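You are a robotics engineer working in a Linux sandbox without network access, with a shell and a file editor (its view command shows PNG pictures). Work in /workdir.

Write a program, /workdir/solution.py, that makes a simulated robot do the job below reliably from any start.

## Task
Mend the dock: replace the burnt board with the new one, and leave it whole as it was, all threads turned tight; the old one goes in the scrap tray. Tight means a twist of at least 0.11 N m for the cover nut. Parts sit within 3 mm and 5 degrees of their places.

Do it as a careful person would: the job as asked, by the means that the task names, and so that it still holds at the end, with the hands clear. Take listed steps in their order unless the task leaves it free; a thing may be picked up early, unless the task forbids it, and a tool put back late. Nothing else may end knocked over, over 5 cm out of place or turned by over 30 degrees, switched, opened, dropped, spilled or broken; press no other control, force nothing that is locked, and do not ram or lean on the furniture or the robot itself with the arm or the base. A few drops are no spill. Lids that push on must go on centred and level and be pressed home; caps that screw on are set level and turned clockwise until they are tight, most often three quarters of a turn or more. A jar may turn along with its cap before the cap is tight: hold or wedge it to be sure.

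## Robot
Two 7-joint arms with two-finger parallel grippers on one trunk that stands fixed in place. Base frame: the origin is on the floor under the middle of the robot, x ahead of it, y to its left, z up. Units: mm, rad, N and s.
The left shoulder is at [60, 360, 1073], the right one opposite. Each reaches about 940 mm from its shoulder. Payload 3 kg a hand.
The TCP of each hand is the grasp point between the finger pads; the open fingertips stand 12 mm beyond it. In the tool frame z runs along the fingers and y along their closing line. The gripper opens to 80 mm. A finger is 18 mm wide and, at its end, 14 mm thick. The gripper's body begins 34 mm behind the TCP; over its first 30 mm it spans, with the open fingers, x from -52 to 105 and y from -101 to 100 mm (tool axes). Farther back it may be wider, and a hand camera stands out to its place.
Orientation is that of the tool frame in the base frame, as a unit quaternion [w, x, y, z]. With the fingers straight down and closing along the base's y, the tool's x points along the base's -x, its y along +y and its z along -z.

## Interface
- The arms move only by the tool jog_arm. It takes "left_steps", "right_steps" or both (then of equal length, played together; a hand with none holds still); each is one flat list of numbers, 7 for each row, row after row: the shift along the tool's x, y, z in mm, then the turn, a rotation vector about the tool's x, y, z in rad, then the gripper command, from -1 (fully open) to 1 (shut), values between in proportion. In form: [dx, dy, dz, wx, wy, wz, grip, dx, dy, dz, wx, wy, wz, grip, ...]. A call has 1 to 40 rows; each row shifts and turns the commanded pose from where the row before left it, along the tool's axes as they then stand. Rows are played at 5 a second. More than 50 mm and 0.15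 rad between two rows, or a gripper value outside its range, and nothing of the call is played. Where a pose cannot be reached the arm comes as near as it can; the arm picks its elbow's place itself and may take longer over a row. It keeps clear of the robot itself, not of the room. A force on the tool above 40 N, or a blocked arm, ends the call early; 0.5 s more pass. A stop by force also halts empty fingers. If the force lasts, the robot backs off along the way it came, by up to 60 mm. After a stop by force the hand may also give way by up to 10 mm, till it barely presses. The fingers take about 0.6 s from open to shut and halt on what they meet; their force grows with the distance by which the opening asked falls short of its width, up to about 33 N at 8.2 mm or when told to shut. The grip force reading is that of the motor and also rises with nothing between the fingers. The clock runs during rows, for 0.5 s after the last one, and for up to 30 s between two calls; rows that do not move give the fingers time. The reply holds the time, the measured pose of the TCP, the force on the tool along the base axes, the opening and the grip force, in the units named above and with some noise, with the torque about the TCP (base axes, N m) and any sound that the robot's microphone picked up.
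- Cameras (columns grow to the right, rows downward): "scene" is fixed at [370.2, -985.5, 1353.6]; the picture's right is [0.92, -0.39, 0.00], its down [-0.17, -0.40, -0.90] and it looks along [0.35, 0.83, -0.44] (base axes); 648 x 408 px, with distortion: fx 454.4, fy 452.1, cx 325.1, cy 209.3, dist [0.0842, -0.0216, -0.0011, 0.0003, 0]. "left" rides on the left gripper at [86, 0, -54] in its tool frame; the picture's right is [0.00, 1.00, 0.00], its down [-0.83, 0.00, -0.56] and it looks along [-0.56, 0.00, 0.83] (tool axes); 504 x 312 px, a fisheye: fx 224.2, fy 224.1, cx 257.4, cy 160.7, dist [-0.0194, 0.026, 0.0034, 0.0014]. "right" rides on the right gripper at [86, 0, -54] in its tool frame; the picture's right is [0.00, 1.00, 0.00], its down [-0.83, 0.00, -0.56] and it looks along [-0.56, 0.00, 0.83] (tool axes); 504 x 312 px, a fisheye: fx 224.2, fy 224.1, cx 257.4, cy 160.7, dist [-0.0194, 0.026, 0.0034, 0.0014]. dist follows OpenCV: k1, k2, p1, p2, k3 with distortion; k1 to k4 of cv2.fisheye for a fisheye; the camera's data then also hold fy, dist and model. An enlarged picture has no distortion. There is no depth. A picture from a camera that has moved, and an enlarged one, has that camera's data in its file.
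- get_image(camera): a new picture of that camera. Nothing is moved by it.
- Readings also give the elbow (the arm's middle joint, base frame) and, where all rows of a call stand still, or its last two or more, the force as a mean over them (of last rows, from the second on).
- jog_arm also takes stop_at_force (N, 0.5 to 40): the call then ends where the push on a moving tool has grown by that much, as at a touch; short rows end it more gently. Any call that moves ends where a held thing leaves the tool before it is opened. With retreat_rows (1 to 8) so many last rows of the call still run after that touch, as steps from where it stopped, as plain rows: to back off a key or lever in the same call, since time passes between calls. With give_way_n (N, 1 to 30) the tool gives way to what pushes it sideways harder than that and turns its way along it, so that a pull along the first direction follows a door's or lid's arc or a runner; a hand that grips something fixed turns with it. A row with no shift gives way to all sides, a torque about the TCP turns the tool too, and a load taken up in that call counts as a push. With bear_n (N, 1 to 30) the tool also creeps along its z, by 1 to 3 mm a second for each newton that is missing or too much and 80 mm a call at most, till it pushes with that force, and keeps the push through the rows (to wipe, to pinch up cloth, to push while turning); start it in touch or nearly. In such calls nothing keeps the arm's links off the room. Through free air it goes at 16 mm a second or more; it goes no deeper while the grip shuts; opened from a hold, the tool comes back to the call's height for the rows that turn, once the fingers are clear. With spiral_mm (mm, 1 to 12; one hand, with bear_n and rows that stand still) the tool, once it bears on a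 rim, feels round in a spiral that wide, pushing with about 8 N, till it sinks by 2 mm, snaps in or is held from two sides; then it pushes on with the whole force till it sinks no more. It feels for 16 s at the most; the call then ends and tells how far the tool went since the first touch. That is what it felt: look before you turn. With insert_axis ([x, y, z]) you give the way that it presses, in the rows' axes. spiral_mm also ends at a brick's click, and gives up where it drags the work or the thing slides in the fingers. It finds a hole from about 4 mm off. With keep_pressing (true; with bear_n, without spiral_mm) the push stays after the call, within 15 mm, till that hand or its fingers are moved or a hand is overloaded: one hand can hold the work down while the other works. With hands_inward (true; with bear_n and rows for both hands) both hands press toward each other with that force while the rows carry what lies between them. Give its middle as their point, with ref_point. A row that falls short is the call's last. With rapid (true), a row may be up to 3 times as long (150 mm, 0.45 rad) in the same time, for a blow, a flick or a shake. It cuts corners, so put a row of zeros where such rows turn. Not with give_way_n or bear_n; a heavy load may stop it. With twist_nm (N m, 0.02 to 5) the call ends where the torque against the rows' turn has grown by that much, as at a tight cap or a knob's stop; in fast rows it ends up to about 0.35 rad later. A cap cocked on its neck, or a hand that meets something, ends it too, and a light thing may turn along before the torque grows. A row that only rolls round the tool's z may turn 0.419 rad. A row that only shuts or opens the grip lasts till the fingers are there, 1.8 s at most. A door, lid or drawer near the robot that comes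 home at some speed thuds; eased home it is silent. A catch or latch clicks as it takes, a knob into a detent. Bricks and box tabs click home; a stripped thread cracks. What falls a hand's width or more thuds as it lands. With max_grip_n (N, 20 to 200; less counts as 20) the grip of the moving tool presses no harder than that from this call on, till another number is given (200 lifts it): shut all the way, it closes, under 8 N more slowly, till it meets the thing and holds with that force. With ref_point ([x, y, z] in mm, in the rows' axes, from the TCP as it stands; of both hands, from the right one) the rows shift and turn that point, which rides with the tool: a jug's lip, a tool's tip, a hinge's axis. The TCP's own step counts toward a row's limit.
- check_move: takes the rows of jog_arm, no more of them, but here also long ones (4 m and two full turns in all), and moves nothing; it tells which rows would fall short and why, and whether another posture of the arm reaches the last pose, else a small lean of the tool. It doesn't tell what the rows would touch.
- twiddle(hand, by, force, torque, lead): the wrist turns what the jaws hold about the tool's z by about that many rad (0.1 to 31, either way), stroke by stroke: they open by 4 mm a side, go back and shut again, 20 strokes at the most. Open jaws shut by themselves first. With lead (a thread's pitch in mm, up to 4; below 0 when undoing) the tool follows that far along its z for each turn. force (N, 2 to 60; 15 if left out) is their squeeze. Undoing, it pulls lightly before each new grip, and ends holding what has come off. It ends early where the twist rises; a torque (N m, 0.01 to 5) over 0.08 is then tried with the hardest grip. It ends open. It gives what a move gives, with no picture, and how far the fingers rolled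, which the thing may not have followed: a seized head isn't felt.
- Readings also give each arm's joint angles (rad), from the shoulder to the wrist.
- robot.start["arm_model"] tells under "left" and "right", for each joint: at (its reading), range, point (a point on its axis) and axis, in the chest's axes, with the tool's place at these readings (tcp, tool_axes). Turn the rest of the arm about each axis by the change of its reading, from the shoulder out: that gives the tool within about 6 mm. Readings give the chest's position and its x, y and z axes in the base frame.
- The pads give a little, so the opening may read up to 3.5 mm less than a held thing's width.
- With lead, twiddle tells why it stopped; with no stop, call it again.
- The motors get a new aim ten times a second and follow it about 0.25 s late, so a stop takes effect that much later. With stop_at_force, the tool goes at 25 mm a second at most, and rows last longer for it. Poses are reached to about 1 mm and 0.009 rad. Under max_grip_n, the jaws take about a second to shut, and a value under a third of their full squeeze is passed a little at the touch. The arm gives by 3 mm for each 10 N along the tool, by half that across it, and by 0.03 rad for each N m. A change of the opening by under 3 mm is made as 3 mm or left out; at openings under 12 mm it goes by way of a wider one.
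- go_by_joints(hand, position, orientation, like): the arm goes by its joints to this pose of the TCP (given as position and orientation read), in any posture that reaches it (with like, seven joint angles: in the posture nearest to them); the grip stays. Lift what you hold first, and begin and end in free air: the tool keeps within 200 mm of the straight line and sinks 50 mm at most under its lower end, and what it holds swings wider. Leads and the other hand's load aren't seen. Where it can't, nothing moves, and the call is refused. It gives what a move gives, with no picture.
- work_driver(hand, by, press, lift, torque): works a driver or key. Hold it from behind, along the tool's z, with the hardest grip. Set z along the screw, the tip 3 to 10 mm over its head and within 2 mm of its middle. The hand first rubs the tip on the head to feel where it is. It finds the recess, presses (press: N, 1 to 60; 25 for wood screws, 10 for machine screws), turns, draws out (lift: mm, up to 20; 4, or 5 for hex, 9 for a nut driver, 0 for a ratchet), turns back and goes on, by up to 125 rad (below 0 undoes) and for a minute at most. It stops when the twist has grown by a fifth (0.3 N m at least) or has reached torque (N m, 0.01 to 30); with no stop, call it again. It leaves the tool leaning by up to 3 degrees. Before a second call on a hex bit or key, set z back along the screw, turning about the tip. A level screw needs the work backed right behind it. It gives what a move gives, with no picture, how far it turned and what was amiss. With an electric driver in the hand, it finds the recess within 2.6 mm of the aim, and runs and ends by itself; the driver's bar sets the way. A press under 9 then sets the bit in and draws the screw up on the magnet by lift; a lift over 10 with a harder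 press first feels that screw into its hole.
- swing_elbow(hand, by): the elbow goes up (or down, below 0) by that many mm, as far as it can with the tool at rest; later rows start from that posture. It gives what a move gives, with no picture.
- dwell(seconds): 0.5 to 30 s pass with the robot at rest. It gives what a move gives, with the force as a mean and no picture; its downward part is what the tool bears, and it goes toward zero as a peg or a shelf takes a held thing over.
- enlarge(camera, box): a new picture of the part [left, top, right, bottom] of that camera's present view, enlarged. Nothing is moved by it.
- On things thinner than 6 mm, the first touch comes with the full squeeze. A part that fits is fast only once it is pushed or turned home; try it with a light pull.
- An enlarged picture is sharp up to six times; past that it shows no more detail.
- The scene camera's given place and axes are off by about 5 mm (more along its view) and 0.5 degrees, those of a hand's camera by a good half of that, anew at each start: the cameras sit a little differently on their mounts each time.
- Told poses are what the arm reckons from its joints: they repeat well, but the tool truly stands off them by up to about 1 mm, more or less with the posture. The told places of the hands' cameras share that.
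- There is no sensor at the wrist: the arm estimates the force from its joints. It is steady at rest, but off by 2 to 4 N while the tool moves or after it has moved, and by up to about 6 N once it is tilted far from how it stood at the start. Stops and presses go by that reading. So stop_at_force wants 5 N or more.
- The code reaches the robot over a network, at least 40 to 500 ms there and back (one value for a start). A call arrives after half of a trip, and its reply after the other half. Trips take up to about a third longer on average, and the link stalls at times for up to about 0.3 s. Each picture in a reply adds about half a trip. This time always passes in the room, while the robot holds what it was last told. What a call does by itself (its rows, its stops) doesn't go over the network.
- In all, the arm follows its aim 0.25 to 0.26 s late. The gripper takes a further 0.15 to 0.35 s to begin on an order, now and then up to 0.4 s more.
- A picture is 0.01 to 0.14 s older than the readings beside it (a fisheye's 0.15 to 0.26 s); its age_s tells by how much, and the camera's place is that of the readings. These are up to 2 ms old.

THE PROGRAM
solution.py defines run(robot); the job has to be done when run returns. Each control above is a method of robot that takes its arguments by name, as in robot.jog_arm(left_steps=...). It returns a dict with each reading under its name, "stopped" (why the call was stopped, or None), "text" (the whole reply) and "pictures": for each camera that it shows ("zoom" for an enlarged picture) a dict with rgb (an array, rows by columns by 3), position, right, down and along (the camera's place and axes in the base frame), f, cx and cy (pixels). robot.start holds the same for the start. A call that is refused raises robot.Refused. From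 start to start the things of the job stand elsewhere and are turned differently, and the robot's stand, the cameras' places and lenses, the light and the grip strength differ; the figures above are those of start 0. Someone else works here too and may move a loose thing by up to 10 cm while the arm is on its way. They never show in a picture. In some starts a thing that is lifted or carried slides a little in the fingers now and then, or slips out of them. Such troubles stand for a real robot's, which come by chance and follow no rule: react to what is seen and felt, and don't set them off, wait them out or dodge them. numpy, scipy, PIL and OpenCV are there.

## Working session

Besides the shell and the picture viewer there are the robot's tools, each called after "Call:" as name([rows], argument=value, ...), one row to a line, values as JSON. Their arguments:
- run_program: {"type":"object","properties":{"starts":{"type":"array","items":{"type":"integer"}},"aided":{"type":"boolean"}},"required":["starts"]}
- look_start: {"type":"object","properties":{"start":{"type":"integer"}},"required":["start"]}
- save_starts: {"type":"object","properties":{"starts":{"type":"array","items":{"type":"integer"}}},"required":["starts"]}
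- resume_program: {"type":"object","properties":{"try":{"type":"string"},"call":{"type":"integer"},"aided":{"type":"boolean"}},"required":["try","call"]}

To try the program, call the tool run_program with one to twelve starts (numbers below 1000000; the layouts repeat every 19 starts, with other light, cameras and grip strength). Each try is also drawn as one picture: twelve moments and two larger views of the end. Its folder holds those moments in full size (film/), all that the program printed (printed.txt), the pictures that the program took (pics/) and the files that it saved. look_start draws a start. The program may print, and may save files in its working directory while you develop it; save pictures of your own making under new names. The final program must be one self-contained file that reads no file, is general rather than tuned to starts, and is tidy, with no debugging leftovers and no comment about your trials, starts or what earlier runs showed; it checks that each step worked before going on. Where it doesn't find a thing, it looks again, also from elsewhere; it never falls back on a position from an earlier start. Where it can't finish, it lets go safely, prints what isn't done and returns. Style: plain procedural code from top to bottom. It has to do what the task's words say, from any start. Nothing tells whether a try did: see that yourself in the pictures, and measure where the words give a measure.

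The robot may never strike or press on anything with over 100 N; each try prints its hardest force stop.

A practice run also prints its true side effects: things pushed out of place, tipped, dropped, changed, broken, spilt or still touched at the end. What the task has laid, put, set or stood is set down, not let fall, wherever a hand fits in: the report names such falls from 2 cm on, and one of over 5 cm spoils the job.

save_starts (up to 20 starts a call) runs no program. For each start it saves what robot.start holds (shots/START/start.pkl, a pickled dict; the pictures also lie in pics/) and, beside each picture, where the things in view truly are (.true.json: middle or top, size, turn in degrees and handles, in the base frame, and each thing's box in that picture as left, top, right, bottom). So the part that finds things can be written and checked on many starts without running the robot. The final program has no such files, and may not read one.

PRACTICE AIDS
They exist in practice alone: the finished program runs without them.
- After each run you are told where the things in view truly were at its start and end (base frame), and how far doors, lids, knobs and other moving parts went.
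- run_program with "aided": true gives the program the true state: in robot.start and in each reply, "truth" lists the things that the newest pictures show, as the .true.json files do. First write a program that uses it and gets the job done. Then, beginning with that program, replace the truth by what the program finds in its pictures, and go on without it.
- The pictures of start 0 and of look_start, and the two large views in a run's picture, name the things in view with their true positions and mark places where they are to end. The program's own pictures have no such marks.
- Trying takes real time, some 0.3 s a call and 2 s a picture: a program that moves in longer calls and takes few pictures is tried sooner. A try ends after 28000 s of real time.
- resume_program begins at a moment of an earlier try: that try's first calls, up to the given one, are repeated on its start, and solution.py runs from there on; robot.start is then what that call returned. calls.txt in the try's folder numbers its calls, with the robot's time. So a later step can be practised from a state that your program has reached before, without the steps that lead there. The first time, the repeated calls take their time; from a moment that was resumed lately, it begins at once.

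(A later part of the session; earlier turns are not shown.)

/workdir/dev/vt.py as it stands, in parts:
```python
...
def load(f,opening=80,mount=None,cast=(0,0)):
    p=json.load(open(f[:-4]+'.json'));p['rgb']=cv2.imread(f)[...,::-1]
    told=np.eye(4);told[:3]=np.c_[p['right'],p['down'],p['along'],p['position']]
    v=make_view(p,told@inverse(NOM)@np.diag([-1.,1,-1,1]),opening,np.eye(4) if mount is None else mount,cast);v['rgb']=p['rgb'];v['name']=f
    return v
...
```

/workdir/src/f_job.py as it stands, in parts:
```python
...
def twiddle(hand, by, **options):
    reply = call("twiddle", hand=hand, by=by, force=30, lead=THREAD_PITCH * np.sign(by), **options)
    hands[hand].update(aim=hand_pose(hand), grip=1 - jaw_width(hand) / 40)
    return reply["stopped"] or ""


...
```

Call:
run_program(starts=[95,96,97,98,99,100,101,102,103,104,109,112])

```text
start 95: the program ran to its end; ended at 742 s after 192 calls; force stops 0; side effects: none; picture: runs/040_start95/film.png
truly, at the start (base frame, mm): dock housing middle [756.0, 119.0, 881.0], turned -96.0 degrees; new board middle [849.0, 306.0, 866.0], turned 170.0 degrees; dock cover middle [756.0, 119.0, 904.0], turned -96.0 degrees; cover nut middle [762.0, 175.0, 902.0], turned -96.0 degrees; cover nut middle [749.0, 64.0, 902.0], turned -96.0 degrees; scrap tray top [764.0, -65.0, 862.0], turned -91.0 degrees; scrap tray middle [764.0, -65.0, 870.0], turned -91.0 degrees; foam pad middle [767.0, 263.0, 862.0], turned -91.0 degrees; dock leaflet middle [783.0, -472.0, 983.0], turned -88.0 degrees
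truly, at the end (base frame, mm): dock housing middle [755.0, 120.0, 881.0], turned -96.0 degrees; new board middle [850.0, 307.0, 866.0], turned 170.0 degrees; shield can middle [761.0, 558.0, 863.0], turned -96.0 degrees; dock cover middle [755.0, 432.0, 861.0], turned -96.0 degrees; cover nut middle [708.0, 227.0, 863.0], turned -135.0 degrees; cover nut middle [723.0, 293.0, 863.0], turned -91.0 degrees; burnt board middle [755.0, 120.0, 876.0], turned -96.0 degrees; scrap tray top [764.0, -65.0, 862.0], turned -91.0 degrees; dock leaflet middle [783.0, -472.0, 983.0], turned -88.0 degrees
truly, parts that move: escape key switch slides from 0 (shut) to 0 (open) mm: -0 at the start, -0 to -0 on the way, -0 at the end; tilde key switch slides from 0 (shut) to 0 (open) mm: -0 at the start, -0 to -0 on the way, -0 at the end; rewind key switch slides from 0 (shut) to 0 (open) mm: -0 at the start, -0 to -0 on the way, -0 at the end; tab key switch slides from 0 (shut) to 0 (open) mm: -0 at the start, -0 to -0 on the way, -0 at the end; quote key switch slides from 0 (shut) to 0 (open) mm: -0 at the start, -0 to -0 on the way, -0 at the end; menu key switch slides from 0 (shut) to 0 (open) mm: -0 at the start, -0 to -0 on the way, -0 at the end; up key switch slides from 0 (shut) to 0 (open) mm: -0 at the start, -0 to -0 on the way, -0 at the end; quieter key switch slides from 0 (shut) to 0 (open) mm: -0 at the start, -0 to -0 on the way, -0 at the end
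Stopped: the right camera could not be calibrated. Not done: scrap the burnt board; fit the new board; put back the shield; put back the cover; tighten the left nut; tighten the right nut; check the scrap tray.

start 96: the program ran to its end; ended at 1248 s after 337 calls; force stops 0; side effects: none; picture: runs/040_start96/film.png
truly, at the start (base frame, mm): dock housing middle [653.0, 141.0, 881.0], turned -95.0 degrees; new board middle [640.0, 359.0, 866.0], turned -21.0 degrees; dock cover middle [653.0, 141.0, 904.0], turned -95.0 degrees; cover nut middle [658.0, 196.0, 902.0], turned -95.0 degrees; cover nut middle [648.0, 85.0, 902.0], turned -95.0 degrees; scrap tray top [611.0, -26.0, 862.0], turned -152.0 degrees; scrap tray middle [611.0, -26.0, 870.0], turned -152.0 degrees; foam pad middle [633.0, 287.0, 862.0], turned -90.0 degrees; dock leaflet middle [629.0, -429.0, 983.0], turned -89.0 degrees; repair mat middle [634.0, 127.0, 854.0], turned -90.0 degrees
truly, at the end (base frame, mm): dock housing middle [656.0, 140.0, 881.0], turned -93.0 degrees; dock cover middle [656.0, 140.0, 904.0], turned -94.0 degrees; cover nut middle [660.0, 196.0, 902.0], turned -159.0 degrees; cover nut middle [653.0, 84.0, 902.0], turned -155.0 degrees; burnt board middle [606.0, -27.0, 870.0], turned -107.0 degrees; scrap tray top [612.0, -26.0, 862.0], turned -152.0 degrees; dock leaflet middle [629.0, -429.0, 983.0], turned -89.0 degrees; foam pad middle [634.0, 287.0, 862.0], turned -90.0 degrees
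truly, parts that move: tilde key switch slides from 0 (shut) to 0 (open) mm: -0 at the start, -0 to -0 on the way, -0 at the end; escape key switch slides from 0 (shut) to 0 (open) mm: -0 at the start, -0 to -0 on the way, -0 at the end; quote key switch slides from 0 (shut) to 0 (open) mm: -0 at the start, -0 to -0 on the way, -0 at the end; function key switch slides from 0 (shut) to 0 (open) mm: -0 at the start, -0 to -0 on the way, -0 at the end; tab key switch slides from 0 (shut) to 0 (open) mm: -0 at the start, -0 to -0 on the way, -0 at the end; rewind key switch slides from 0 (shut) to 0 (open) mm: -0 at the start, -0 to -0 on the way, -0 at the end; menu key switch slides from 0 (shut) to 0 (open) mm: -0 at the start, -0 to -0 on the way, -0 at the end; one key switch slides from 0 (shut) to 0 (open) mm: -0 at the start, -0 to -0 on the way, -0 at the end
The dock is mended.

start 97: the program ran to its end; ended at 1296 s after 342 calls; force stops 0; side effects: none; picture: runs/040_start97/film.png
truly, at the start (base frame, mm): dock housing middle [640.0, -55.0, 881.0], turned -97.0 degrees; new board middle [698.0, 86.0, 866.0], turned -105.0 degrees; dock cover middle [640.0, -55.0, 904.0], turned -97.0 degrees; cover nut middle [647.0, 1.0, 902.0], turned -97.0 degrees; cover nut middle [634.0, -110.0, 902.0], turned -97.0 degrees; scrap tray top [626.0, -210.0, 862.0], turned -95.0 degrees; foam pad middle [654.0, 117.0, 862.0], turned -95.0 degrees; dock leaflet middle [634.0, -588.0, 983.0], turned -94.0 degrees; repair mat middle [640.0, -43.0, 854.0], turned -95.0 degrees; printed spacer block middle [820.0, 200.0, 857.0], turned -85.0 degrees; needle file middle [781.0, -41.0, 855.0], turned -90.0 degrees; scrap tray middle [626.0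, -210.0, 870.0], turned -95.0 degrees; cover glass middle [820.0, 360.0, 851.0], turned -94.0 degrees; keyboard circuit board middle [846.0, -27.0, 857.0], turned -88.0 degrees; steel parts dish middle [950.0, 200.0, 871.0], turned -90.0 degrees
truly, at the end (base frame, mm): dock housing middle [638.0, -55.0, 881.0], turned -96.0 degrees; dock cover middle [638.0, -54.0, 904.0], turned -96.0 degrees; cover nut middle [644.0, 1.0, 902.0], turned -142.0 degrees; cover nut middle [632.0, -110.0, 902.0], turned 174.0 degrees; burnt board middle [614.0, -201.0, 870.0], turned -95.0 degrees; scrap tray top [626.0, -210.0, 862.0], turned -95.0 degrees; dock leaflet middle [634.0, -588.0, 983.0], turned -94.0 degrees
truly, parts that move: quote key switch slides from 0 (shut) to 0 (open) mm: -0 at the start, -0 to -0 on the way, -0 at the end; function key switch slides from 0 (shut) to 0 (open) mm: -0 at the start, -0 to -0 on the way, -0 at the end; tilde key switch slides from 0 (shut) to 0 (open) mm: -0 at the start, -0 to -0 on the way, -0 at the end; tab key switch slides from 0 (shut) to 0 (open) mm: -0 at the start, -0 to -0 on the way, -0 at the end; shift key switch slides from 0 (shut) to 0 (open) mm: -0 at the start, -0 to -0 on the way, -0 at the end; escape key switch slides from 0 (shut) to 0 (open) mm: -0 at the start, -0 to -0 on the way, -0 at the end; one key switch slides from 0 (shut) to 0 (open) mm: -0 at the start, -0 to -0 on the way, -0 at the end; rewind key switch slides from 0 (shut) to 0 (open) mm: -0 at the start, -0 to -0 on the way, -0 at the end
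The dock is mended.

start 98: the program ran to its end; ended at 1372 s after 357 calls; force stops 0; side effects: none; picture: runs/040_start98/film.png
truly, at the start (base frame, mm): dock housing middle [744.0, 137.0, 881.0], turned -85.0 degrees; new board middle [788.0, 355.0, 866.0], turned 14.0 degrees; dock cover middle [744.0, 137.0, 904.0], turned -85.0 degrees; cover nut middle [739.0, 193.0, 902.0], turned -85.0 degrees; cover nut middle [749.0, 81.0, 902.0], turned -85.0 degrees; scrap tray top [746.0, -9.0, 862.0], turned 179.0 degrees; scrap tray middle [746.0, -9.0, 870.0], turned 179.0 degrees; foam pad middle [723.0, 290.0, 862.0], turned -88.0 degrees; dock leaflet middle [721.0, -356.0, 983.0], turned -89.0 degrees
truly, at the end (base frame, mm): dock housing middle [749.0, 136.0, 881.0], turned -86.0 degrees; dock cover middle [749.0, 136.0, 904.0], turned -86.0 degrees; cover nut middle [745.0, 192.0, 902.0], turned -172.0 degrees; cover nut middle [752.0, 81.0, 902.0], turned -136.0 degrees; burnt board middle [729.0, -8.0, 870.0], turned -91.0 degrees; scrap tray top [747.0, -9.0, 862.0], turned 179.0 degrees; dock leaflet middle [721.0, -356.0, 983.0], turned -89.0 degrees
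truly, parts that move: function key switch slides from 0 (shut) to 0 (open) mm: -0 at the start, -0 to -0 on the way, -0 at the end; quote key switch slides from 0 (shut) to 0 (open) mm: -0 at the start, -0 to -0 on the way, -0 at the end; tilde key switch slides from 0 (shut) to 0 (open) mm: -0 at the start, -0 to -0 on the way, -0 at the end; shift key switch slides from 0 (shut) to 0 (open) mm: -0 at the start, -0 to -0 on the way, -0 at the end; tab key switch slides from 0 (shut) to 0 (open) mm: -0 at the start, -0 to -0 on the way, -0 at the end; escape key switch slides from 0 (shut) to 0 (open) mm: -0 at the start, -0 to -0 on the way, -0 at the end; a key switch slides from 0 (shut) to 0 (open) mm: -0 at the start, -0 to -0 on the way, -0 at the end; control key switch slides from 0 (shut) to 0 (open) mm: -0 at the start, -0 to -0 on the way, -0 at the end
Setback: the cover lies otherwise than planned for.
The dock is mended.

start 99: the program ran to its end; ended at 1314 s after 334 calls; force stops 0; side effects: none; picture: runs/040_start99/film.png
truly, at the start (base frame, mm): dock housing middle [794.0, 198.0, 881.0], turned -90.0 degrees; new board middle [867.0, 352.0, 866.0], turned -77.0 degrees; dock cover middle [794.0, 198.0, 904.0], turned -90.0 degrees; cover nut middle [793.0, 254.0, 902.0], turned -90.0 degrees; cover nut middle [794.0, 142.0, 902.0], turned -90.0 degrees; scrap tray top [768.0, 50.0, 862.0], turned -175.0 degrees; foam pad middle [791.0, 332.0, 862.0], turned -94.0 degrees
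truly, at the end (base frame, mm): dock housing middle [791.0, 198.0, 881.0], turned -92.0 degrees; dock cover middle [791.0, 198.0, 904.0], turned -92.0 degrees; cover nut middle [793.0, 254.0, 902.0], turned -136.0 degrees; cover nut middle [789.0, 142.0, 902.0], turned -142.0 degrees; burnt board middle [755.0, 50.0, 870.0], turned -90.0 degrees; scrap tray top [768.0, 50.0, 862.0], turned -175.0 degrees; dock leaflet middle [771.0, -380.0, 983.0], turned -91.0 degrees
truly, parts that move: escape key switch slides from 0 (shut) to 0 (open) mm: -0 at the start, -0 to -0 on the way, -0 at the end; tilde key switch slides from 0 (shut) to 0 (open) mm: -0 at the start, -0 to -0 on the way, -0 at the end; tab key switch slides from 0 (shut) to 0 (open) mm: -0 at the start, -0 to -0 on the way, -0 at the end; rewind key switch slides from 0 (shut) to 0 (open) mm: -0 at the start, -0 to -0 on the way, -0 at the end; quote key switch slides from 0 (shut) to 0 (open) mm: -0 at the start, -0 to -0 on the way, -0 at the end; menu key switch slides from 0 (shut) to 0 (open) mm: -0 at the start, -0 to -0 on the way, -0 at the end; up key switch slides from 0 (shut) to 0 (open) mm: -0 at the start, -0 to -0 on the way, -0 at the end; down key switch slides from 0 (shut) to 0 (open) mm: -0 at the start, -0 to -0 on the way, -0 at the end
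The dock is mended.

start 100: the program ran to its end; ended at 730 s after 201 calls; force stops 0; side effects: dock nut0 on the floor; picture: runs/040_start100/film.png
truly, at the start (base frame, mm): dock housing middle [612.0, 59.0, 881.0], turned -96.0 degrees; new board middle [630.0, 251.0, 872.0], turned -40.0 degrees; dock cover middle [612.0, 59.0, 904.0], turned -96.0 degrees; cover nut middle [618.0, 115.0, 902.0], turned -96.0 degrees; cover nut middle [607.0, 4.0, 902.0], turned -96.0 degrees; scrap tray top [594.0, -91.0, 862.0], turned 90.0 degrees; scrap tray middle [594.0, -91.0, 870.0], turned 90.0 degrees; foam pad middle [616.0, 201.0, 862.0], turned -91.0 degrees; dock leaflet middle [616.0, -490.0, 983.0], turned -91.0 degrees; repair mat middle [614.0, 41.0, 854.0], turned -91.0 degrees; printed spacer block middle [820.0, 250.0, 857.0], turned -85.0 degrees; cover glass middle [820.0, 410.0, 851.0], turned -94.0 degrees; needle file middle [781.0, 9.0, 855.0], turned -90.0 degrees
truly, at the end (base frame, mm): dock housing middle [612.0, 60.0, 881.0], turned -95.0 degrees; new board middle [631.0, 253.0, 872.0], turned -39.0 degrees; dock cover middle [612.0, 60.0, 904.0], turned -95.0 degrees; cover nut middle [449.0, 60.0, 5.0], turned -92.0 degrees; cover nut middle [607.0, 4.0, 902.0], turned -95.0 degrees; scrap tray top [594.0, -90.0, 862.0], turned 90.0 degrees; dock leaflet middle [616.0, -490.0, 983.0], turned -91.0 degrees
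truly, parts that move: escape key switch slides from 0 (shut) to 0 (open) mm: -0 at the start, -0 to -0 on the way, -0 at the end; tilde key switch slides from 0 (shut) to 0 (open) mm: -0 at the start, -0 to -0 on the way, -0 at the end; tab key switch slides from 0 (shut) to 0 (open) mm: -0 at the start, -0 to -0 on the way, -0 at the end; quote key switch slides from 0 (shut) to 0 (open) mm: -0 at the start, -0 to -0 on the way, -0 at the end; menu key switch slides from 0 (shut) to 0 (open) mm: -0 at the start, -0 to -0 on the way, -0 at the end; one key switch slides from 0 (shut) to 0 (open) mm: -0 at the start, -0 to -0 on the way, -0 at the end; rewind key switch slides from 0 (shut) to 0 (open) mm: -0 at the start, -0 to -0 on the way, -0 at the end; up key switch slides from 0 (shut) to 0 (open) mm: -0 at the start, -0 to -0 on the way, -0 at the end
Setback: the left hand did not get through.
Setback: the left hand did not get through.
Setback: the left hand did not get through.
The left arm keeps its posture.
Stopped: the left nut was not found. Not done: unscrew the left nut; unscrew the right nut; lift off the cover; lift off the shield; scrap the burnt board; fit the new board; put back the shield; put back the cover; tighten the left nut; tighten the right nut; check the scrap tray.

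start 101: the program ran to its end; ended at 1437 s after 393 calls; force stops 0; side effects: none; picture: runs/040_start101/film.png
truly, at the start (base frame, mm): dock housing middle [674.0, 34.0, 881.0], turned -93.0 degrees; new board middle [774.0, -7.0, 864.0], turned -166.0 degrees; dock cover middle [674.0, 34.0, 904.0], turned -93.0 degrees; cover nut middle [677.0, 90.0, 902.0], turned -93.0 degrees; cover nut middle [671.0, -22.0, 902.0], turned -93.0 degrees; scrap tray top [720.0, -134.0, 862.0], turned 61.0 degrees; dock leaflet middle [681.0, -497.0, 983.0], turned -89.0 degrees; scrap tray middle [720.0, -134.0, 870.0], turned 61.0 degrees; foam pad middle [689.0, 162.0, 862.0], turned -94.0 degrees; repair mat middle [676.0, 3.0, 854.0], turned -94.0 degrees
truly, at the end (base frame, mm): dock housing middle [672.0, 33.0, 881.0], turned -93.0 degrees; new board middle [672.0, 34.0, 876.0], turned -93.0 degrees; shield can middle [672.0, 33.0, 876.0], turned -93.0 degrees; dock cover middle [672.0, 34.0, 904.0], turned -93.0 degrees; cover nut middle [675.0, 89.0, 902.0], turned -138.0 degrees; cover nut middle [669.0, -23.0, 902.0], turned -179.0 degrees; burnt board middle [718.0, -139.0, 870.0], turned 105.0 degrees; scrap tray top [720.0, -134.0, 862.0], turned 61.0 degrees; dock leaflet middle [681.0, -497.0, 983.0], turned -89.0 degrees
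truly, parts that move: escape key switch slides from 0 (shut) to 0 (open) mm: -0 at the start, -0 to -0 on the way, -0 at the end; tilde key switch slides from 0 (shut) to 0 (open) mm: -0 at the start, -0 to -0 on the way, -0 at the end; tab key switch slides from 0 (shut) to 0 (open) mm: -0 at the start, -0 to -0 on the way, -0 at the end; quote key switch slides from 0 (shut) to 0 (open) mm: -0 at the start, -0 to -0 on the way, -0 at the end; rewind key switch slides from 0 (shut) to 0 (open) mm: -0 at the start, -0 to -0 on the way, -0 at the end; shift key switch slides from 0 (shut) to 0 (open) mm: -0 at the start, -0 to -0 on the way, -0 at the end; function key switch slides from 0 (shut) to 0 (open) mm: -0 at the start, -0 to -0 on the way, -0 at the end; a key switch slides from 0 (shut) to 0 (open) mm: -0 at the start, -0 to -0 on the way, -0 at the end
The dock is mended.

start 102: the program ran to its end; ended at 1442 s after 373 calls; force stops 0; side effects: none; picture: runs/040_start102/film.png
truly, at the start (base frame, mm): dock housing middle [727.0, -22.0, 881.0], turned -89.0 degrees; new board middle [645.0, 121.0, 866.0], turned 22.0 degrees; dock cover middle [727.0, -22.0, 904.0], turned -89.0 degrees; cover nut middle [726.0, 34.0, 902.0], turned -89.0 degrees; cover nut middle [728.0, -78.0, 902.0], turned -89.0 degrees; scrap tray top [744.0, -171.0, 862.0], turned -86.0 degrees; foam pad middle [722.0, 156.0, 862.0], turned -86.0 degrees; dock leaflet middle [732.0, -499.0, 983.0], turned -94.0 degrees; scrap tray middle [744.0, -171.0, 870.0], turned -86.0 degrees; repair mat middle [733.0, -4.0, 854.0], turned -86.0 degrees; needle file middle [881.0, 9.0, 855.0], turned -90.0 degrees; printed spacer block middle [920.0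, 250.0, 857.0], turned -85.0 degrees; keyboard circuit board middle [946.0, 23.0, 857.0], turned -88.0 degrees
truly, at the end (base frame, mm): dock housing middle [725.0, -21.0, 881.0], turned -89.0 degrees; new board middle [725.0, -21.0, 876.0], turned -89.0 degrees; shield can middle [725.0, -22.0, 876.0], turned -89.0 degrees; dock cover middle [725.0, -21.0, 904.0], turned -89.0 degrees; cover nut middle [724.0, 35.0, 902.0], turned -139.0 degrees; cover nut middle [726.0, -77.0, 902.0], turned 35.0 degrees; burnt board middle [752.0, -175.0, 870.0], turned 97.0 degrees; scrap tray top [744.0, -171.0, 862.0], turned -86.0 degrees; dock leaflet middle [732.0, -499.0, 983.0], turned -94.0 degrees
truly, parts that move: function key switch slides from 0 (shut) to 0 (open) mm: -0 at the start, -0 to -0 on the way, -0 at the end; quote key switch slides from 0 (shut) to 0 (open) mm: -0 at the start, -0 to -0 on the way, -0 at the end; shift key switch slides from 0 (shut) to 0 (open) mm: -0 at the start, -0 to -0 on the way, -0 at the end; tilde key switch slides from 0 (shut) to 0 (open) mm: -0 at the start, -0 to -0 on the way, -0 at the end; tab key switch slides from 0 (shut) to 0 (open) mm: -0 at the start, -0 to -0 on the way, -0 at the end; escape key switch slides from 0 (shut) to 0 (open) mm: -0 at the start, -0 to -0 on the way, -0 at the end; control key switch slides from 0 (shut) to 0 (open) mm: -0 at the start, -0 to -0 on the way, -0 at the end; a key switch slides from 0 (shut) to 0 (open) mm: -0 at the start, -0 to -0 on the way, -0 at the end
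Setback: the shield lies otherwise than planned for.
The dock is mended.

start 103: the program ran to its end; ended at 1336 s after 342 calls; force stops 0; side effects: none; picture: runs/040_start103/film.png
truly, at the start (base frame, mm): dock housing middle [721.0, 21.0, 881.0], turned -90.0 degrees; new board middle [727.0, 281.0, 858.0], turned -156.0 degrees; dock cover middle [721.0, 21.0, 904.0], turned -90.0 degrees; cover nut middle [721.0, 77.0, 902.0], turned -90.0 degrees; cover nut middle [720.0, -35.0, 902.0], turned -90.0 degrees; scrap tray top [690.0, -135.0, 862.0], turned 71.0 degrees; scrap tray middle [690.0, -135.0, 870.0], turned 71.0 degrees; repair mat middle [738.0, 2.0, 854.0], turned -92.0 degrees; foam pad middle [745.0, 162.0, 862.0], turned -92.0 degrees; dock leaflet middle [750.0, -512.0, 983.0], turned -91.0 degrees
truly, at the end (base frame, mm): dock housing middle [720.0, 21.0, 881.0], turned -91.0 degrees; dock cover middle [720.0, 21.0, 904.0], turned -91.0 degrees; cover nut middle [720.0, 77.0, 902.0], turned -141.0 degrees; cover nut middle [719.0, -35.0, 902.0], turned 165.0 degrees; burnt board middle [685.0, -125.0, 870.0], turned -101.0 degrees; scrap tray top [690.0, -135.0, 862.0], turned 71.0 degrees; dock leaflet middle [750.0, -512.0, 983.0], turned -91.0 degrees
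truly, parts that move: tilde key switch slides from 0 (shut) to 0 (open) mm: -0 at the start, -0 to -0 on the way, -0 at the end; escape key switch slides from 0 (shut) to 0 (open) mm: -0 at the start, -0 to -0 on the way, -0 at the end; quote key switch slides from 0 (shut) to 0 (open) mm: -0 at the start, -0 to -0 on the way, -0 at the end; tab key switch slides from 0 (shut) to 0 (open) mm: -0 at the start, -0 to -0 on the way, -0 at the end; function key switch slides from 0 (shut) to 0 (open) mm: -0 at the start, -0 to -0 on the way, -0 at the end; shift key switch slides from 0 (shut) to 0 (open) mm: -0 at the start, -0 to -0 on the way, -0 at the end; control key switch slides from 0 (shut) to 0 (open) mm: -0 at the start, -0 to -0 on the way, -0 at the end; rewind key switch slides from 0 (shut) to 0 (open) mm: -0 at the start, -0 to -0 on the way, -0 at the end
The dock is mended.

start 104: the program ran to its end; ended at 1299 s after 356 calls; force stops 0; side effects: none; picture: runs/040_start104/film.png
truly, at the start (base frame, mm): dock housing middle [605.0, 75.0, 881.0], turned -92.0 degrees; new board middle [503.0, 164.0, 866.0], turned 142.0 degrees; dock cover middle [605.0, 75.0, 904.0], turned -92.0 degrees; cover nut middle [607.0, 131.0, 902.0], turned -92.0 degrees; cover nut middle [603.0, 19.0, 902.0], turned -92.0 degrees; scrap tray top [591.0, -127.0, 862.0], turned -90.0 degrees; foam pad middle [591.0, 201.0, 862.0], turned -90.0 degrees; scrap tray middle [591.0, -127.0, 870.0], turned -90.0 degrees; printed spacer block middle [770.0, 250.0, 857.0], turned -85.0 degrees; repair mat middle [591.0, 41.0, 854.0], turned -90.0 degrees; cover glass middle [770.0, 410.0, 851.0], turned -94.0 degrees; needle file middle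 [731.0, 9.0, 855.0], turned -90.0 degrees; keyboard circuit board middle [796.0, 23.0, 857.0], turned -88.0 degrees; steel parts dish middle [900.0, 250.0, 871.0], turned -90.0 degrees; front panel middle [830.0, -83.0, 856.0], turned -86.0 degrees
truly, at the end (base frame, mm): dock housing middle [601.0, 76.0, 881.0], turned -91.0 degrees; dock cover middle [602.0, 76.0, 904.0], turned -91.0 degrees; cover nut middle [602.0, 132.0, 902.0], turned -143.0 degrees; cover nut middle [601.0, 20.0, 902.0], turned -141.0 degrees; burnt board middle [595.0, -131.0, 870.0], turned -94.0 degrees; scrap tray top [591.0, -127.0, 862.0], turned -90.0 degrees; dock leaflet middle [585.0, -510.0, 983.0], turned -90.0 degrees
truly, parts that move: escape key switch slides from 0 (shut) to 0 (open) mm: -0 at the start, -0 to -0 on the way, -0 at the end; tilde key switch slides from 0 (shut) to 0 (open) mm: -0 at the start, -0 to -0 on the way, -0 at the end; rewind key switch slides from 0 (shut) to 0 (open) mm: -0 at the start, -0 to -0 on the way, -0 at the end; tab key switch slides from 0 (shut) to 0 (open) mm: -0 at the start, -0 to -0 on the way, -0 at the end; menu key switch slides from 0 (shut) to 0 (open) mm: -0 at the start, -0 to -0 on the way, -0 at the end; one key switch slides from 0 (shut) to 0 (open) mm: -0 at the start, -0 to -0 on the way, -0 at the end; up key switch slides from 0 (shut) to 0 (open) mm: -0 at the start, -0 to -0 on the way, -0 at the end; quieter key switch slides from 0 (shut) to 0 (open) mm: -0 at the start, -0 to -0 on the way, -0 at the end
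Setback: the fingers met something on their way down to the cover.
The dock is mended.

start 109: the program ran to its end; ended at 1372 s after 352 calls; force stops 0; side effects: none; picture: runs/040_start109/film.png
truly, at the start (base frame, mm): dock housing middle [699.0, 82.0, 881.0], turned -88.0 degrees; new board middle [747.0, 255.0, 871.0], turned -35.0 degrees; dock cover middle [699.0, 82.0, 904.0], turned -88.0 degrees; cover nut middle [698.0, 138.0, 902.0], turned -88.0 degrees; cover nut middle [701.0, 26.0, 902.0], turned -88.0 degrees; scrap tray top [716.0, -69.0, 862.0], turned -164.0 degrees; dock leaflet middle [689.0, -397.0, 983.0], turned -89.0 degrees; scrap tray middle [716.0, -69.0, 870.0], turned -164.0 degrees; foam pad middle [709.0, 244.0, 862.0], turned -90.0 degrees; repair mat middle [708.0, 84.0, 854.0], turned -90.0 degrees
truly, at the end (base frame, mm): dock housing middle [697.0, 81.0, 881.0], turned -89.0 degrees; dock cover middle [697.0, 81.0, 904.0], turned -90.0 degrees; cover nut middle [696.0, 137.0, 902.0], turned -144.0 degrees; cover nut middle [698.0, 25.0, 902.0], turned -142.0 degrees; burnt board middle [699.0, -72.0, 870.0], turned -74.0 degrees; scrap tray top [716.0, -69.0, 862.0], turned -164.0 degrees; dock leaflet middle [689.0, -397.0, 983.0], turned -89.0 degrees
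truly, parts that move: function key switch slides from 0 (shut) to 0 (open) mm: -0 at the start, -0 to -0 on the way, -0 at the end; quote key switch slides from 0 (shut) to 0 (open) mm: -0 at the start, -0 to -0 on the way, -0 at the end; shift key switch slides from 0 (shut) to 0 (open) mm: -0 at the start, -0 to -0 on the way, -0 at the end; tilde key switch slides from 0 (shut) to 0 (open) mm: -0 at the start, -0 to -0 on the way, -0 at the end; tab key switch slides from 0 (shut) to 0 (open) mm: -0 at the start, -0 to -0 on the way, -0 at the end; escape key switch slides from 0 (shut) to 0 (open) mm: -0 at the start, -0 to -0 on the way, -0 at the end; control key switch slides from 0 (shut) to 0 (open) mm: -0 at the start, -0 to -0 on the way, -0 at the end; a key switch slides from 0 (shut) to 0 (open) mm: -0 at the start, -0 to -0 on the way, -0 at the end
The dock is mended.

start 112: the program ran to its end; ended at 1391 s after 364 calls; force stops 0; side effects: none; picture: runs/040_start112/film.png
truly, at the start (base frame, mm): dock housing middle [670.0, 168.0, 881.0], turned -95.0 degrees; new board middle [723.0, 297.0, 871.0], turned 40.0 degrees; dock cover middle [670.0, 168.0, 904.0], turned -95.0 degrees; cover nut middle [674.0, 224.0, 902.0], turned -95.0 degrees; cover nut middle [665.0, 112.0, 902.0], turned -95.0 degrees; scrap tray top [673.0, 1.0, 862.0], turned -93.0 degrees; dock leaflet middle [686.0, -315.0, 983.0], turned -95.0 degrees; foam pad middle [690.0, 328.0, 862.0], turned -93.0 degrees; repair mat middle [682.0, 169.0, 854.0], turned -93.0 degrees; scrap tray middle [673.0, 1.0, 870.0], turned -93.0 degrees
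truly, at the end (base frame, mm): dock housing middle [669.0, 170.0, 881.0], turned -95.0 degrees; dock cover middle [669.0, 170.0, 904.0], turned -94.0 degrees; cover nut middle [674.0, 226.0, 902.0], turned -146.0 degrees; cover nut middle [665.0, 114.0, 902.0], turned -144.0 degrees; burnt board middle [678.0, -4.0, 870.0], turned -89.0 degrees; scrap tray top [674.0, 1.0, 862.0], turned -93.0 degrees; dock leaflet middle [686.0, -315.0, 983.0], turned -95.0 degrees
truly, parts that move: escape key switch slides from 0 (shut) to 0 (open) mm: -0 at the start, -0 to -0 on the way, -0 at the end; tilde key switch slides from 0 (shut) to 0 (open) mm: -0 at the start, -0 to -0 on the way, -0 at the end; rewind key switch slides from 0 (shut) to 0 (open) mm: -0 at the start, -0 to -0 on the way, -0 at the end; tab key switch slides from 0 (shut) to 0 (open) mm: -0 at the start, -0 to -0 on the way, -0 at the end; quote key switch slides from 0 (shut) to 0 (open) mm: -0 at the start, -0 to -0 on the way, -0 at the end; menu key switch slides from 0 (shut) to 0 (open) mm: -0 at the start, -0 to -0 on the way, -0 at the end; up key switch slides from 0 (shut) to 0 (open) mm: -0 at the start, -0 to -0 on the way, -0 at the end; quieter key switch slides from 0 (shut) to 0 (open) mm: -0 at the start, -0 to -0 on the way, -0 at the end
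Setback: the cover slipped out of the fingers.
The dock is mended.
```

```bash
cd /workdir && cp solution.py dev/final_run040.py && cat > dev/calls.py <<'EOF'
# calls.py RUN a b : calls with their pictures and the camera's place
import glob,sys,json,numpy as np
run=sys.argv[1];a,b=int(sys.argv[2]),int(sys.argv[3])
L=[l.split() for l in open(f'runs/{run}/calls.txt')]
P=sorted(glob.glob(f'runs/{run}/pics/*.png'))[3:];k=0;out=[]
for l in L:
    s=f'{l[0]}:{l[1]}:{l[3][:3]}'
    if l[3] in('get_image','enlarge'):
        f=P[k];k+=1;s+='[%s %s]'%(f.split('/')[-1][:-4],' '.join('%d'%v for v in json.load(open(f[:-4]+'.json'))['position']))
    if a<=int(l[0])<=b: out.append(s)
print(' '.join(out))
EOF
python3 dev/calls.py 040_start100 36 90
```

```text
36:69.0:jog 37:69.1:enl[047_zoom 629 200 995] 38:73.4:jog 39:73.5:enl[050_zoom 534 123 996] 40:75.0:jog 41:77.0:jog 42:78.4:jog 43:79.8:jog 44:81.4:jog 45:83.4:jog 46:147.3:twi 47:222.0:twi 48:266.6:twi 49:268.7:jog 50:269.5:jog 51:270.6:jog 52:271.4:jog 53:272.4:jog 54:273.2:jog 55:274.4:jog 56:275.3:jog 57:284.8:go_ 58:292.0:jog 59:300.6:jog 60:304.0:jog 61:304.1:enl[078_zoom 622 144 1012] 62:310.8:jog 63:314.3:jog 64:315.9:jog 65:324.5:jog 66:327.3:jog 67:327.4:get[086_left 437 60 1104] 68:336.0:jog 69:338.4:jog 70:338.5:get[089_left 437 341 1103] 71:341.9:jog 72:348.4:go_ 73:352.0:jog 74:360.6:jog 75:364.2:jog 76:364.3:enl[097_zoom 622 146 1010] 77:367.2:jog 78:367.3:enl[099_zoom 627 202 995] 79:371.6:jog 80:371.7:enl[101_zoom 532 124 995] 81:377.5:jog 82:377.6:get[103_left 461 116 1103] 83:378.2:enl[104_zoom 461 116 1103] 84:379.5:enl[105_zoom 461 116 1103] 85:388.0:jog 86:388.1:enl[108_zoom 646 201 1012] 87:392.4:jog 88:392.5:enl[110_zoom 733 288 1013] 89:398.9:jog 90:399.0:enl[112_zoom 780 131 976]
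```

View /workdir/runs/040_start100/film.png

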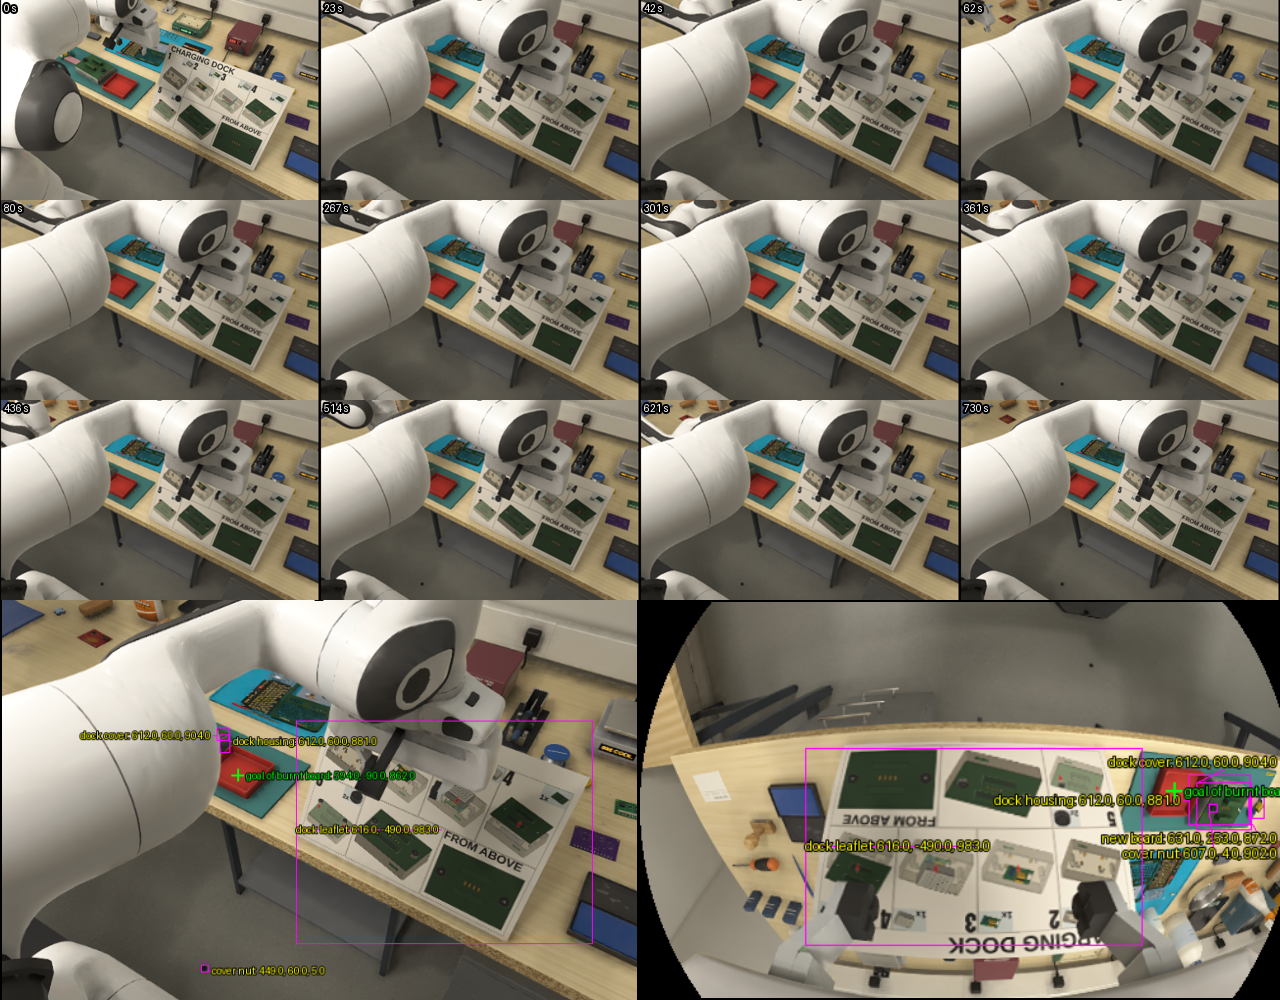

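```bash
cd /workdir && cat > solution.py <<'EOF'
def run(robot):
    s = robot.start
    print(s["stopped"], s["left_position"], s["left_orientation"], s["left_joint angles"], s["left_elbow"], s["left_width"], s["left_force"])
    print(s["text"][:900])
EOF
```

```text
(no output)
```

Call:
resume_program(try="040_start100", call=49)

```text
start 100: the program ran to its end; ended at 269 s after 0 calls; force stops 0; side effects: dock nut0 is still touched; picture: runs/041_start100/film.png
truly, at the start (base frame, mm): dock housing middle [612.0, 59.0, 881.0], turned -96.0 degrees; new board middle [630.0, 251.0, 872.0], turned -40.0 degrees; dock cover middle [612.0, 59.0, 904.0], turned -96.0 degrees; cover nut middle [618.0, 115.0, 902.0], turned -96.0 degrees; cover nut middle [607.0, 4.0, 902.0], turned -96.0 degrees; scrap tray top [594.0, -91.0, 862.0], turned 90.0 degrees; scrap tray middle [594.0, -91.0, 870.0], turned 90.0 degrees; foam pad middle [616.0, 201.0, 862.0], turned -91.0 degrees; dock leaflet middle [616.0, -490.0, 983.0], turned -91.0 degrees; repair mat middle [614.0, 41.0, 854.0], turned -91.0 degrees; printed spacer block middle [820.0, 250.0, 857.0], turned -85.0 degrees; cover glass middle [820.0, 410.0, 851.0], turned -94.0 degrees; needle file middle [781.0, 9.0, 855.0], turned -90.0 degrees
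truly, at the end (base frame, mm): dock housing middle [612.0, 60.0, 881.0], turned -95.0 degrees; new board middle [631.0, 252.0, 872.0], turned -39.0 degrees; dock cover middle [612.0, 60.0, 904.0], turned -95.0 degrees; cover nut middle [612.0, 125.0, 918.0], turned 47.0 degrees; cover nut middle [607.0, 4.0, 902.0], turned -95.0 degrees; scrap tray top [594.0, -90.0, 862.0], turned 90.0 degrees; foam pad middle [617.0, 201.0, 862.0], turned -91.0 degrees; repair mat middle [614.0, 41.0, 854.0], turned -91.0 degrees; needle file middle [781.0, 9.0, 855.0], turned -90.0 degrees; scrap tray middle [594.0, -90.0, 870.0], turned 90.0 degrees; printed spacer block middle [820.0, 250.0, 857.0], turned -85.0 degrees; keyboard circuit board middle [846.0, 23.0, 857.0], turned -88.0 degrees; dock leaflet middle [616.0, -490.0, 983.0], turned -91.0 degrees; front panel middle [880.0, -83.0, 856.0], turned -86.0 degrees; sealed parts bag middle [941.0, 29.0, 859.0], turned -92.0 degrees; cover glass middle [820.0, 410.0, 851.0], turned -94.0 degrees
None [612.2, 125.4, 925.9] [0.003, 0.936, -0.352, -0.001] [1.552, 1.646, -1.742, 1.908, 1.59, 1.763, 2.075] [147.0, 44.9, 1063.0] 17.0 [-2.1, -0.5, -0.4]
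clock: 268.7
left_position: [612.2, 125.4, 925.9]
left_orientation: [0.003, 0.936, -0.352, -0.001]
left_force: [-2.1, -0.5, -0.4]
left_torque: [-0.01, -0.18, -0.07]
left_width: 17.0
left_finger_force: 27.9
left_joint angles: [1.552, 1.646, -1.742, 1.908, 1.59, 1.763, 2.075]
left_elbow: [147.0, 44.9, 1063.0]
left hand out of reach, approached as far as the arm can: row 6 (row 6: joint 7 at its end (1 is at the shoulder); short by 3.0 mm and 0.122 rad)
right_position: [450.0, -499.7, 1202.4]
right_orientation: [0.0, 0.0, 1.0, 0.0]
right_force: [1.4, 0.7, 0.6]
right_torque: [0.0, 0.13, 0.01]
right_width: 80.0
right_finger_force: 0.1
right_joint angles: [0.023, -0.485, -0.291, 2.197, -0.136, 1.412, -0.216]
right_elbow: [-17.1, -385.0, 1388.9]
left joints allow a turn about the tool's z of: [5.585, 0.0]
chest position: [0.0, 0.0, 1072.9]
chest axes: [[1.0, -0.0001, 0.0], [0.0001, 1.0, 0.0], [
```

```bash
cd /workdir && cp final.py solution.py; python3 - <<'EOF'
import pickle,glob
s=pickle.load(open(sorted(glob.glob('/workdir/shots/*/start.pkl'))[0],'rb'))
print(s['arm_model']['left']['range'])
EOF
```

```text
[[-2.86234, 2.86234], [-1.72788, 1.72788], [-2.86234, 2.86234], [0.10472, 3.03687], [-2.86234, 2.86234], [-0.57596, 3.12414], [-3.64774, 2.07694]]
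```

```bash
cd /workdir && cat > solution.py <<'EOF'
import numpy as np
def show(t, s):
    print(t, s["clock"], s["stopped"], s["left_position"], s["left_joint angles"], np.round(s["left_elbow"]), s["left_width"], s.get("left joints allow a turn about the tool's z of"))
def run(robot):
    show("start", robot.start)
    for k in range(4):
        r = robot.twiddle(hand="left", by=-31, force=30, lead=-0.8)
        show("twiddle", r)
        e = robot.swing_elbow(hand="left", by=300)
        show("elbow", e)
        if k == 0:
            print([l for l in e["text"].split("\n") if not l.startswith(("left_", "right_", "chest"))])
        if r["left_width"] < 19:
            break
EOF
```

```text
(no output)
```

Call:
resume_program(try="040_start100", call=45)

```text
start 100: the program ran to its end; ended at 268 s after 6 calls; force stops 0; side effects: dock nut0 is still touched; picture: runs/042_start100/film.png
truly, at the start (base frame, mm): dock housing middle [612.0, 59.0, 881.0], turned -96.0 degrees; new board middle [630.0, 251.0, 872.0], turned -40.0 degrees; dock cover middle [612.0, 59.0, 904.0], turned -96.0 degrees; cover nut middle [618.0, 115.0, 902.0], turned -96.0 degrees; cover nut middle [607.0, 4.0, 902.0], turned -96.0 degrees; scrap tray top [594.0, -91.0, 862.0], turned 90.0 degrees; scrap tray middle [594.0, -91.0, 870.0], turned 90.0 degrees; foam pad middle [616.0, 201.0, 862.0], turned -91.0 degrees; dock leaflet middle [616.0, -490.0, 983.0], turned -91.0 degrees; repair mat middle [614.0, 41.0, 854.0], turned -91.0 degrees; printed spacer block middle [820.0, 250.0, 857.0], turned -85.0 degrees; cover glass middle [820.0, 410.0, 851.0], turned -94.0 degrees; needle file middle [781.0, 9.0, 855.0], turned -90.0 degrees
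truly, at the end (base frame, mm): dock housing middle [612.0, 60.0, 881.0], turned -96.0 degrees; new board middle [631.0, 252.0, 872.0], turned -39.0 degrees; dock cover middle [612.0, 60.0, 904.0], turned -96.0 degrees; cover nut middle [618.0, 116.0, 912.0], turned 10.0 degrees; cover nut middle [607.0, 4.0, 902.0], turned -96.0 degrees; scrap tray top [594.0, -90.0, 862.0], turned 90.0 degrees; repair mat middle [614.0, 41.0, 854.0], turned -91.0 degrees; foam pad middle [617.0, 201.0, 862.0], turned -91.0 degrees; needle file middle [781.0, 9.0, 855.0], turned -90.0 degrees; scrap tray middle [594.0, -90.0, 870.0], turned 90.0 degrees; printed spacer block middle [820.0, 250.0, 857.0], turned -85.0 degrees; keyboard circuit board middle [846.0, 23.0, 857.0], turned -88.0 degrees; dock leaflet middle [616.0, -490.0, 983.0], turned -91.0 degrees; front panel middle [880.0, -83.0, 856.0], turned -86.0 degrees; sealed parts bag middle [941.0, 29.0, 859.0], turned -92.0 degrees; steel parts dish middle [950.0, 250.0, 871.0], turned -90.0 degrees
start 83.4 None [619.1, 115.2, 911.9] [0.428, 0.384, -0.016, 1.983, 0.01, 0.777, 0.304] [ 238.  281. 1335.] 30.0 [4.538, -2.269]
twiddle 147.0 None [618.0, 115.5, 914.4] [0.81, 0.408, -0.417, 1.983, 0.229, 0.792, 2.068] [ 219.  242. 1333.] 28.1 None
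elbow 147.9 None [618.0, 115.5, 914.4] [0.81, 0.408, -0.417, 1.983, 0.229, 0.792, 2.068] [ 219.  242. 1333.] 28.1 None
['clock: 147.9', 'left hand out of reach, approached as far as the arm can: row 1']
twiddle 221.0 None [618.2, 115.7, 916.8] [0.579, 0.375, -0.175, 1.99, 0.087, 0.778, 1.826] [ 228.  267. 1337.] 28.1 None
elbow 221.9 None [618.2, 115.7, 916.8] [0.579, 0.375, -0.175, 1.99, 0.087, 0.778, 1.826] [ 228.  267. 1337.] 28.1 None
twiddle 266.9 it has come off its thread and is still held [618.0, 115.8, 922.4] [0.775, 0.387, -0.38, 1.984, 0.194, 0.799, 2.063] [ 217.  249. 1337.] 17.0 None
elbow 267.7 None [618.0, 115.8, 922.4] [0.775, 0.387, -0.38, 1.984, 0.194, 0.799, 2.063] [ 217.  249. 1337.] 17.0 None
```

```bash
cd /workdir && cp final.py solution.py; grep -h "q3=" runs/0{28,36,37,38,39}_*/log.txt | grep -E "> (set_down|unscrew|screw_on|check_scrap|locate) " | grep -oE "q3=-?[0-9.]+" | cut -c4- | python3 -c "
import sys,numpy as np
v=np.abs([float(x) for x in sys.stdin]);print(len(v),np.percentile(v,[50,75,90,97,100]))"; grep -h "> set_down" runs/028_*/log.txt | head -3 | cut -c1-150
```

```text
229 [0.2  0.31 0.47 0.68 0.95]
 274.2  > set_down left [708.0 227.1 858.5 y-45.0 t0.0] c49 q3=-0.25
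 509.7  > set_down left [725.9 293.3 858.6 y-0.0 t0.0] c77 q3=-0.21
 567.5   > set_down left [755.8 432.1 850.7 y-96.8 t0.0] c103 q3=0.25
```

```bash
cd /workdir && ls && ls dev src && wc -l src/*.py && cmp solution.py final.py && echo same
```

```text
__pycache__
dev
final.py
pics
runs
shots
solution.py
src
start0
dev:
H1.npy
M1.npy
build.sh
calls.py
col.py
dbg.py
diag.py
drop.py
drop2.py
e1.py
e10.py
e11.py
e2.py
e3.py
e4.py
e5.py
e6.py
e7.py
e8.py
e9.py
ed.py
final_run034.py
final_run040.py
gm.py
h62.png
lg.sh
lib0.py
mont.py
pl.py
prof.py
proof.py
proof33.png
proof34.png
refit.py
rid.py
shift.py
src_v1
src_v2
src_v3
src_v4
src_v5
src_v6_run034
src_v7
src_v8
sv.py
t1.py
t10.py
t11.py
t12.py
t13.py
t14.py
t2.py
t3.py
t4.py
t5.py
t6.py
t7.py
t8.py
t9.py
tab.py
tq.py
tq2.py
vt.py
x_lean.py
x_settle.py

src:
a_head.py
b_models.py
c_vision.py
d_robot.py
e_look.py
f_job.py
   61 src/a_head.py
  136 src/b_models.py
  402 src/c_vision.py
  274 src/d_robot.py
  429 src/e_look.py
  596 src/f_job.py
 1898 total
same
```

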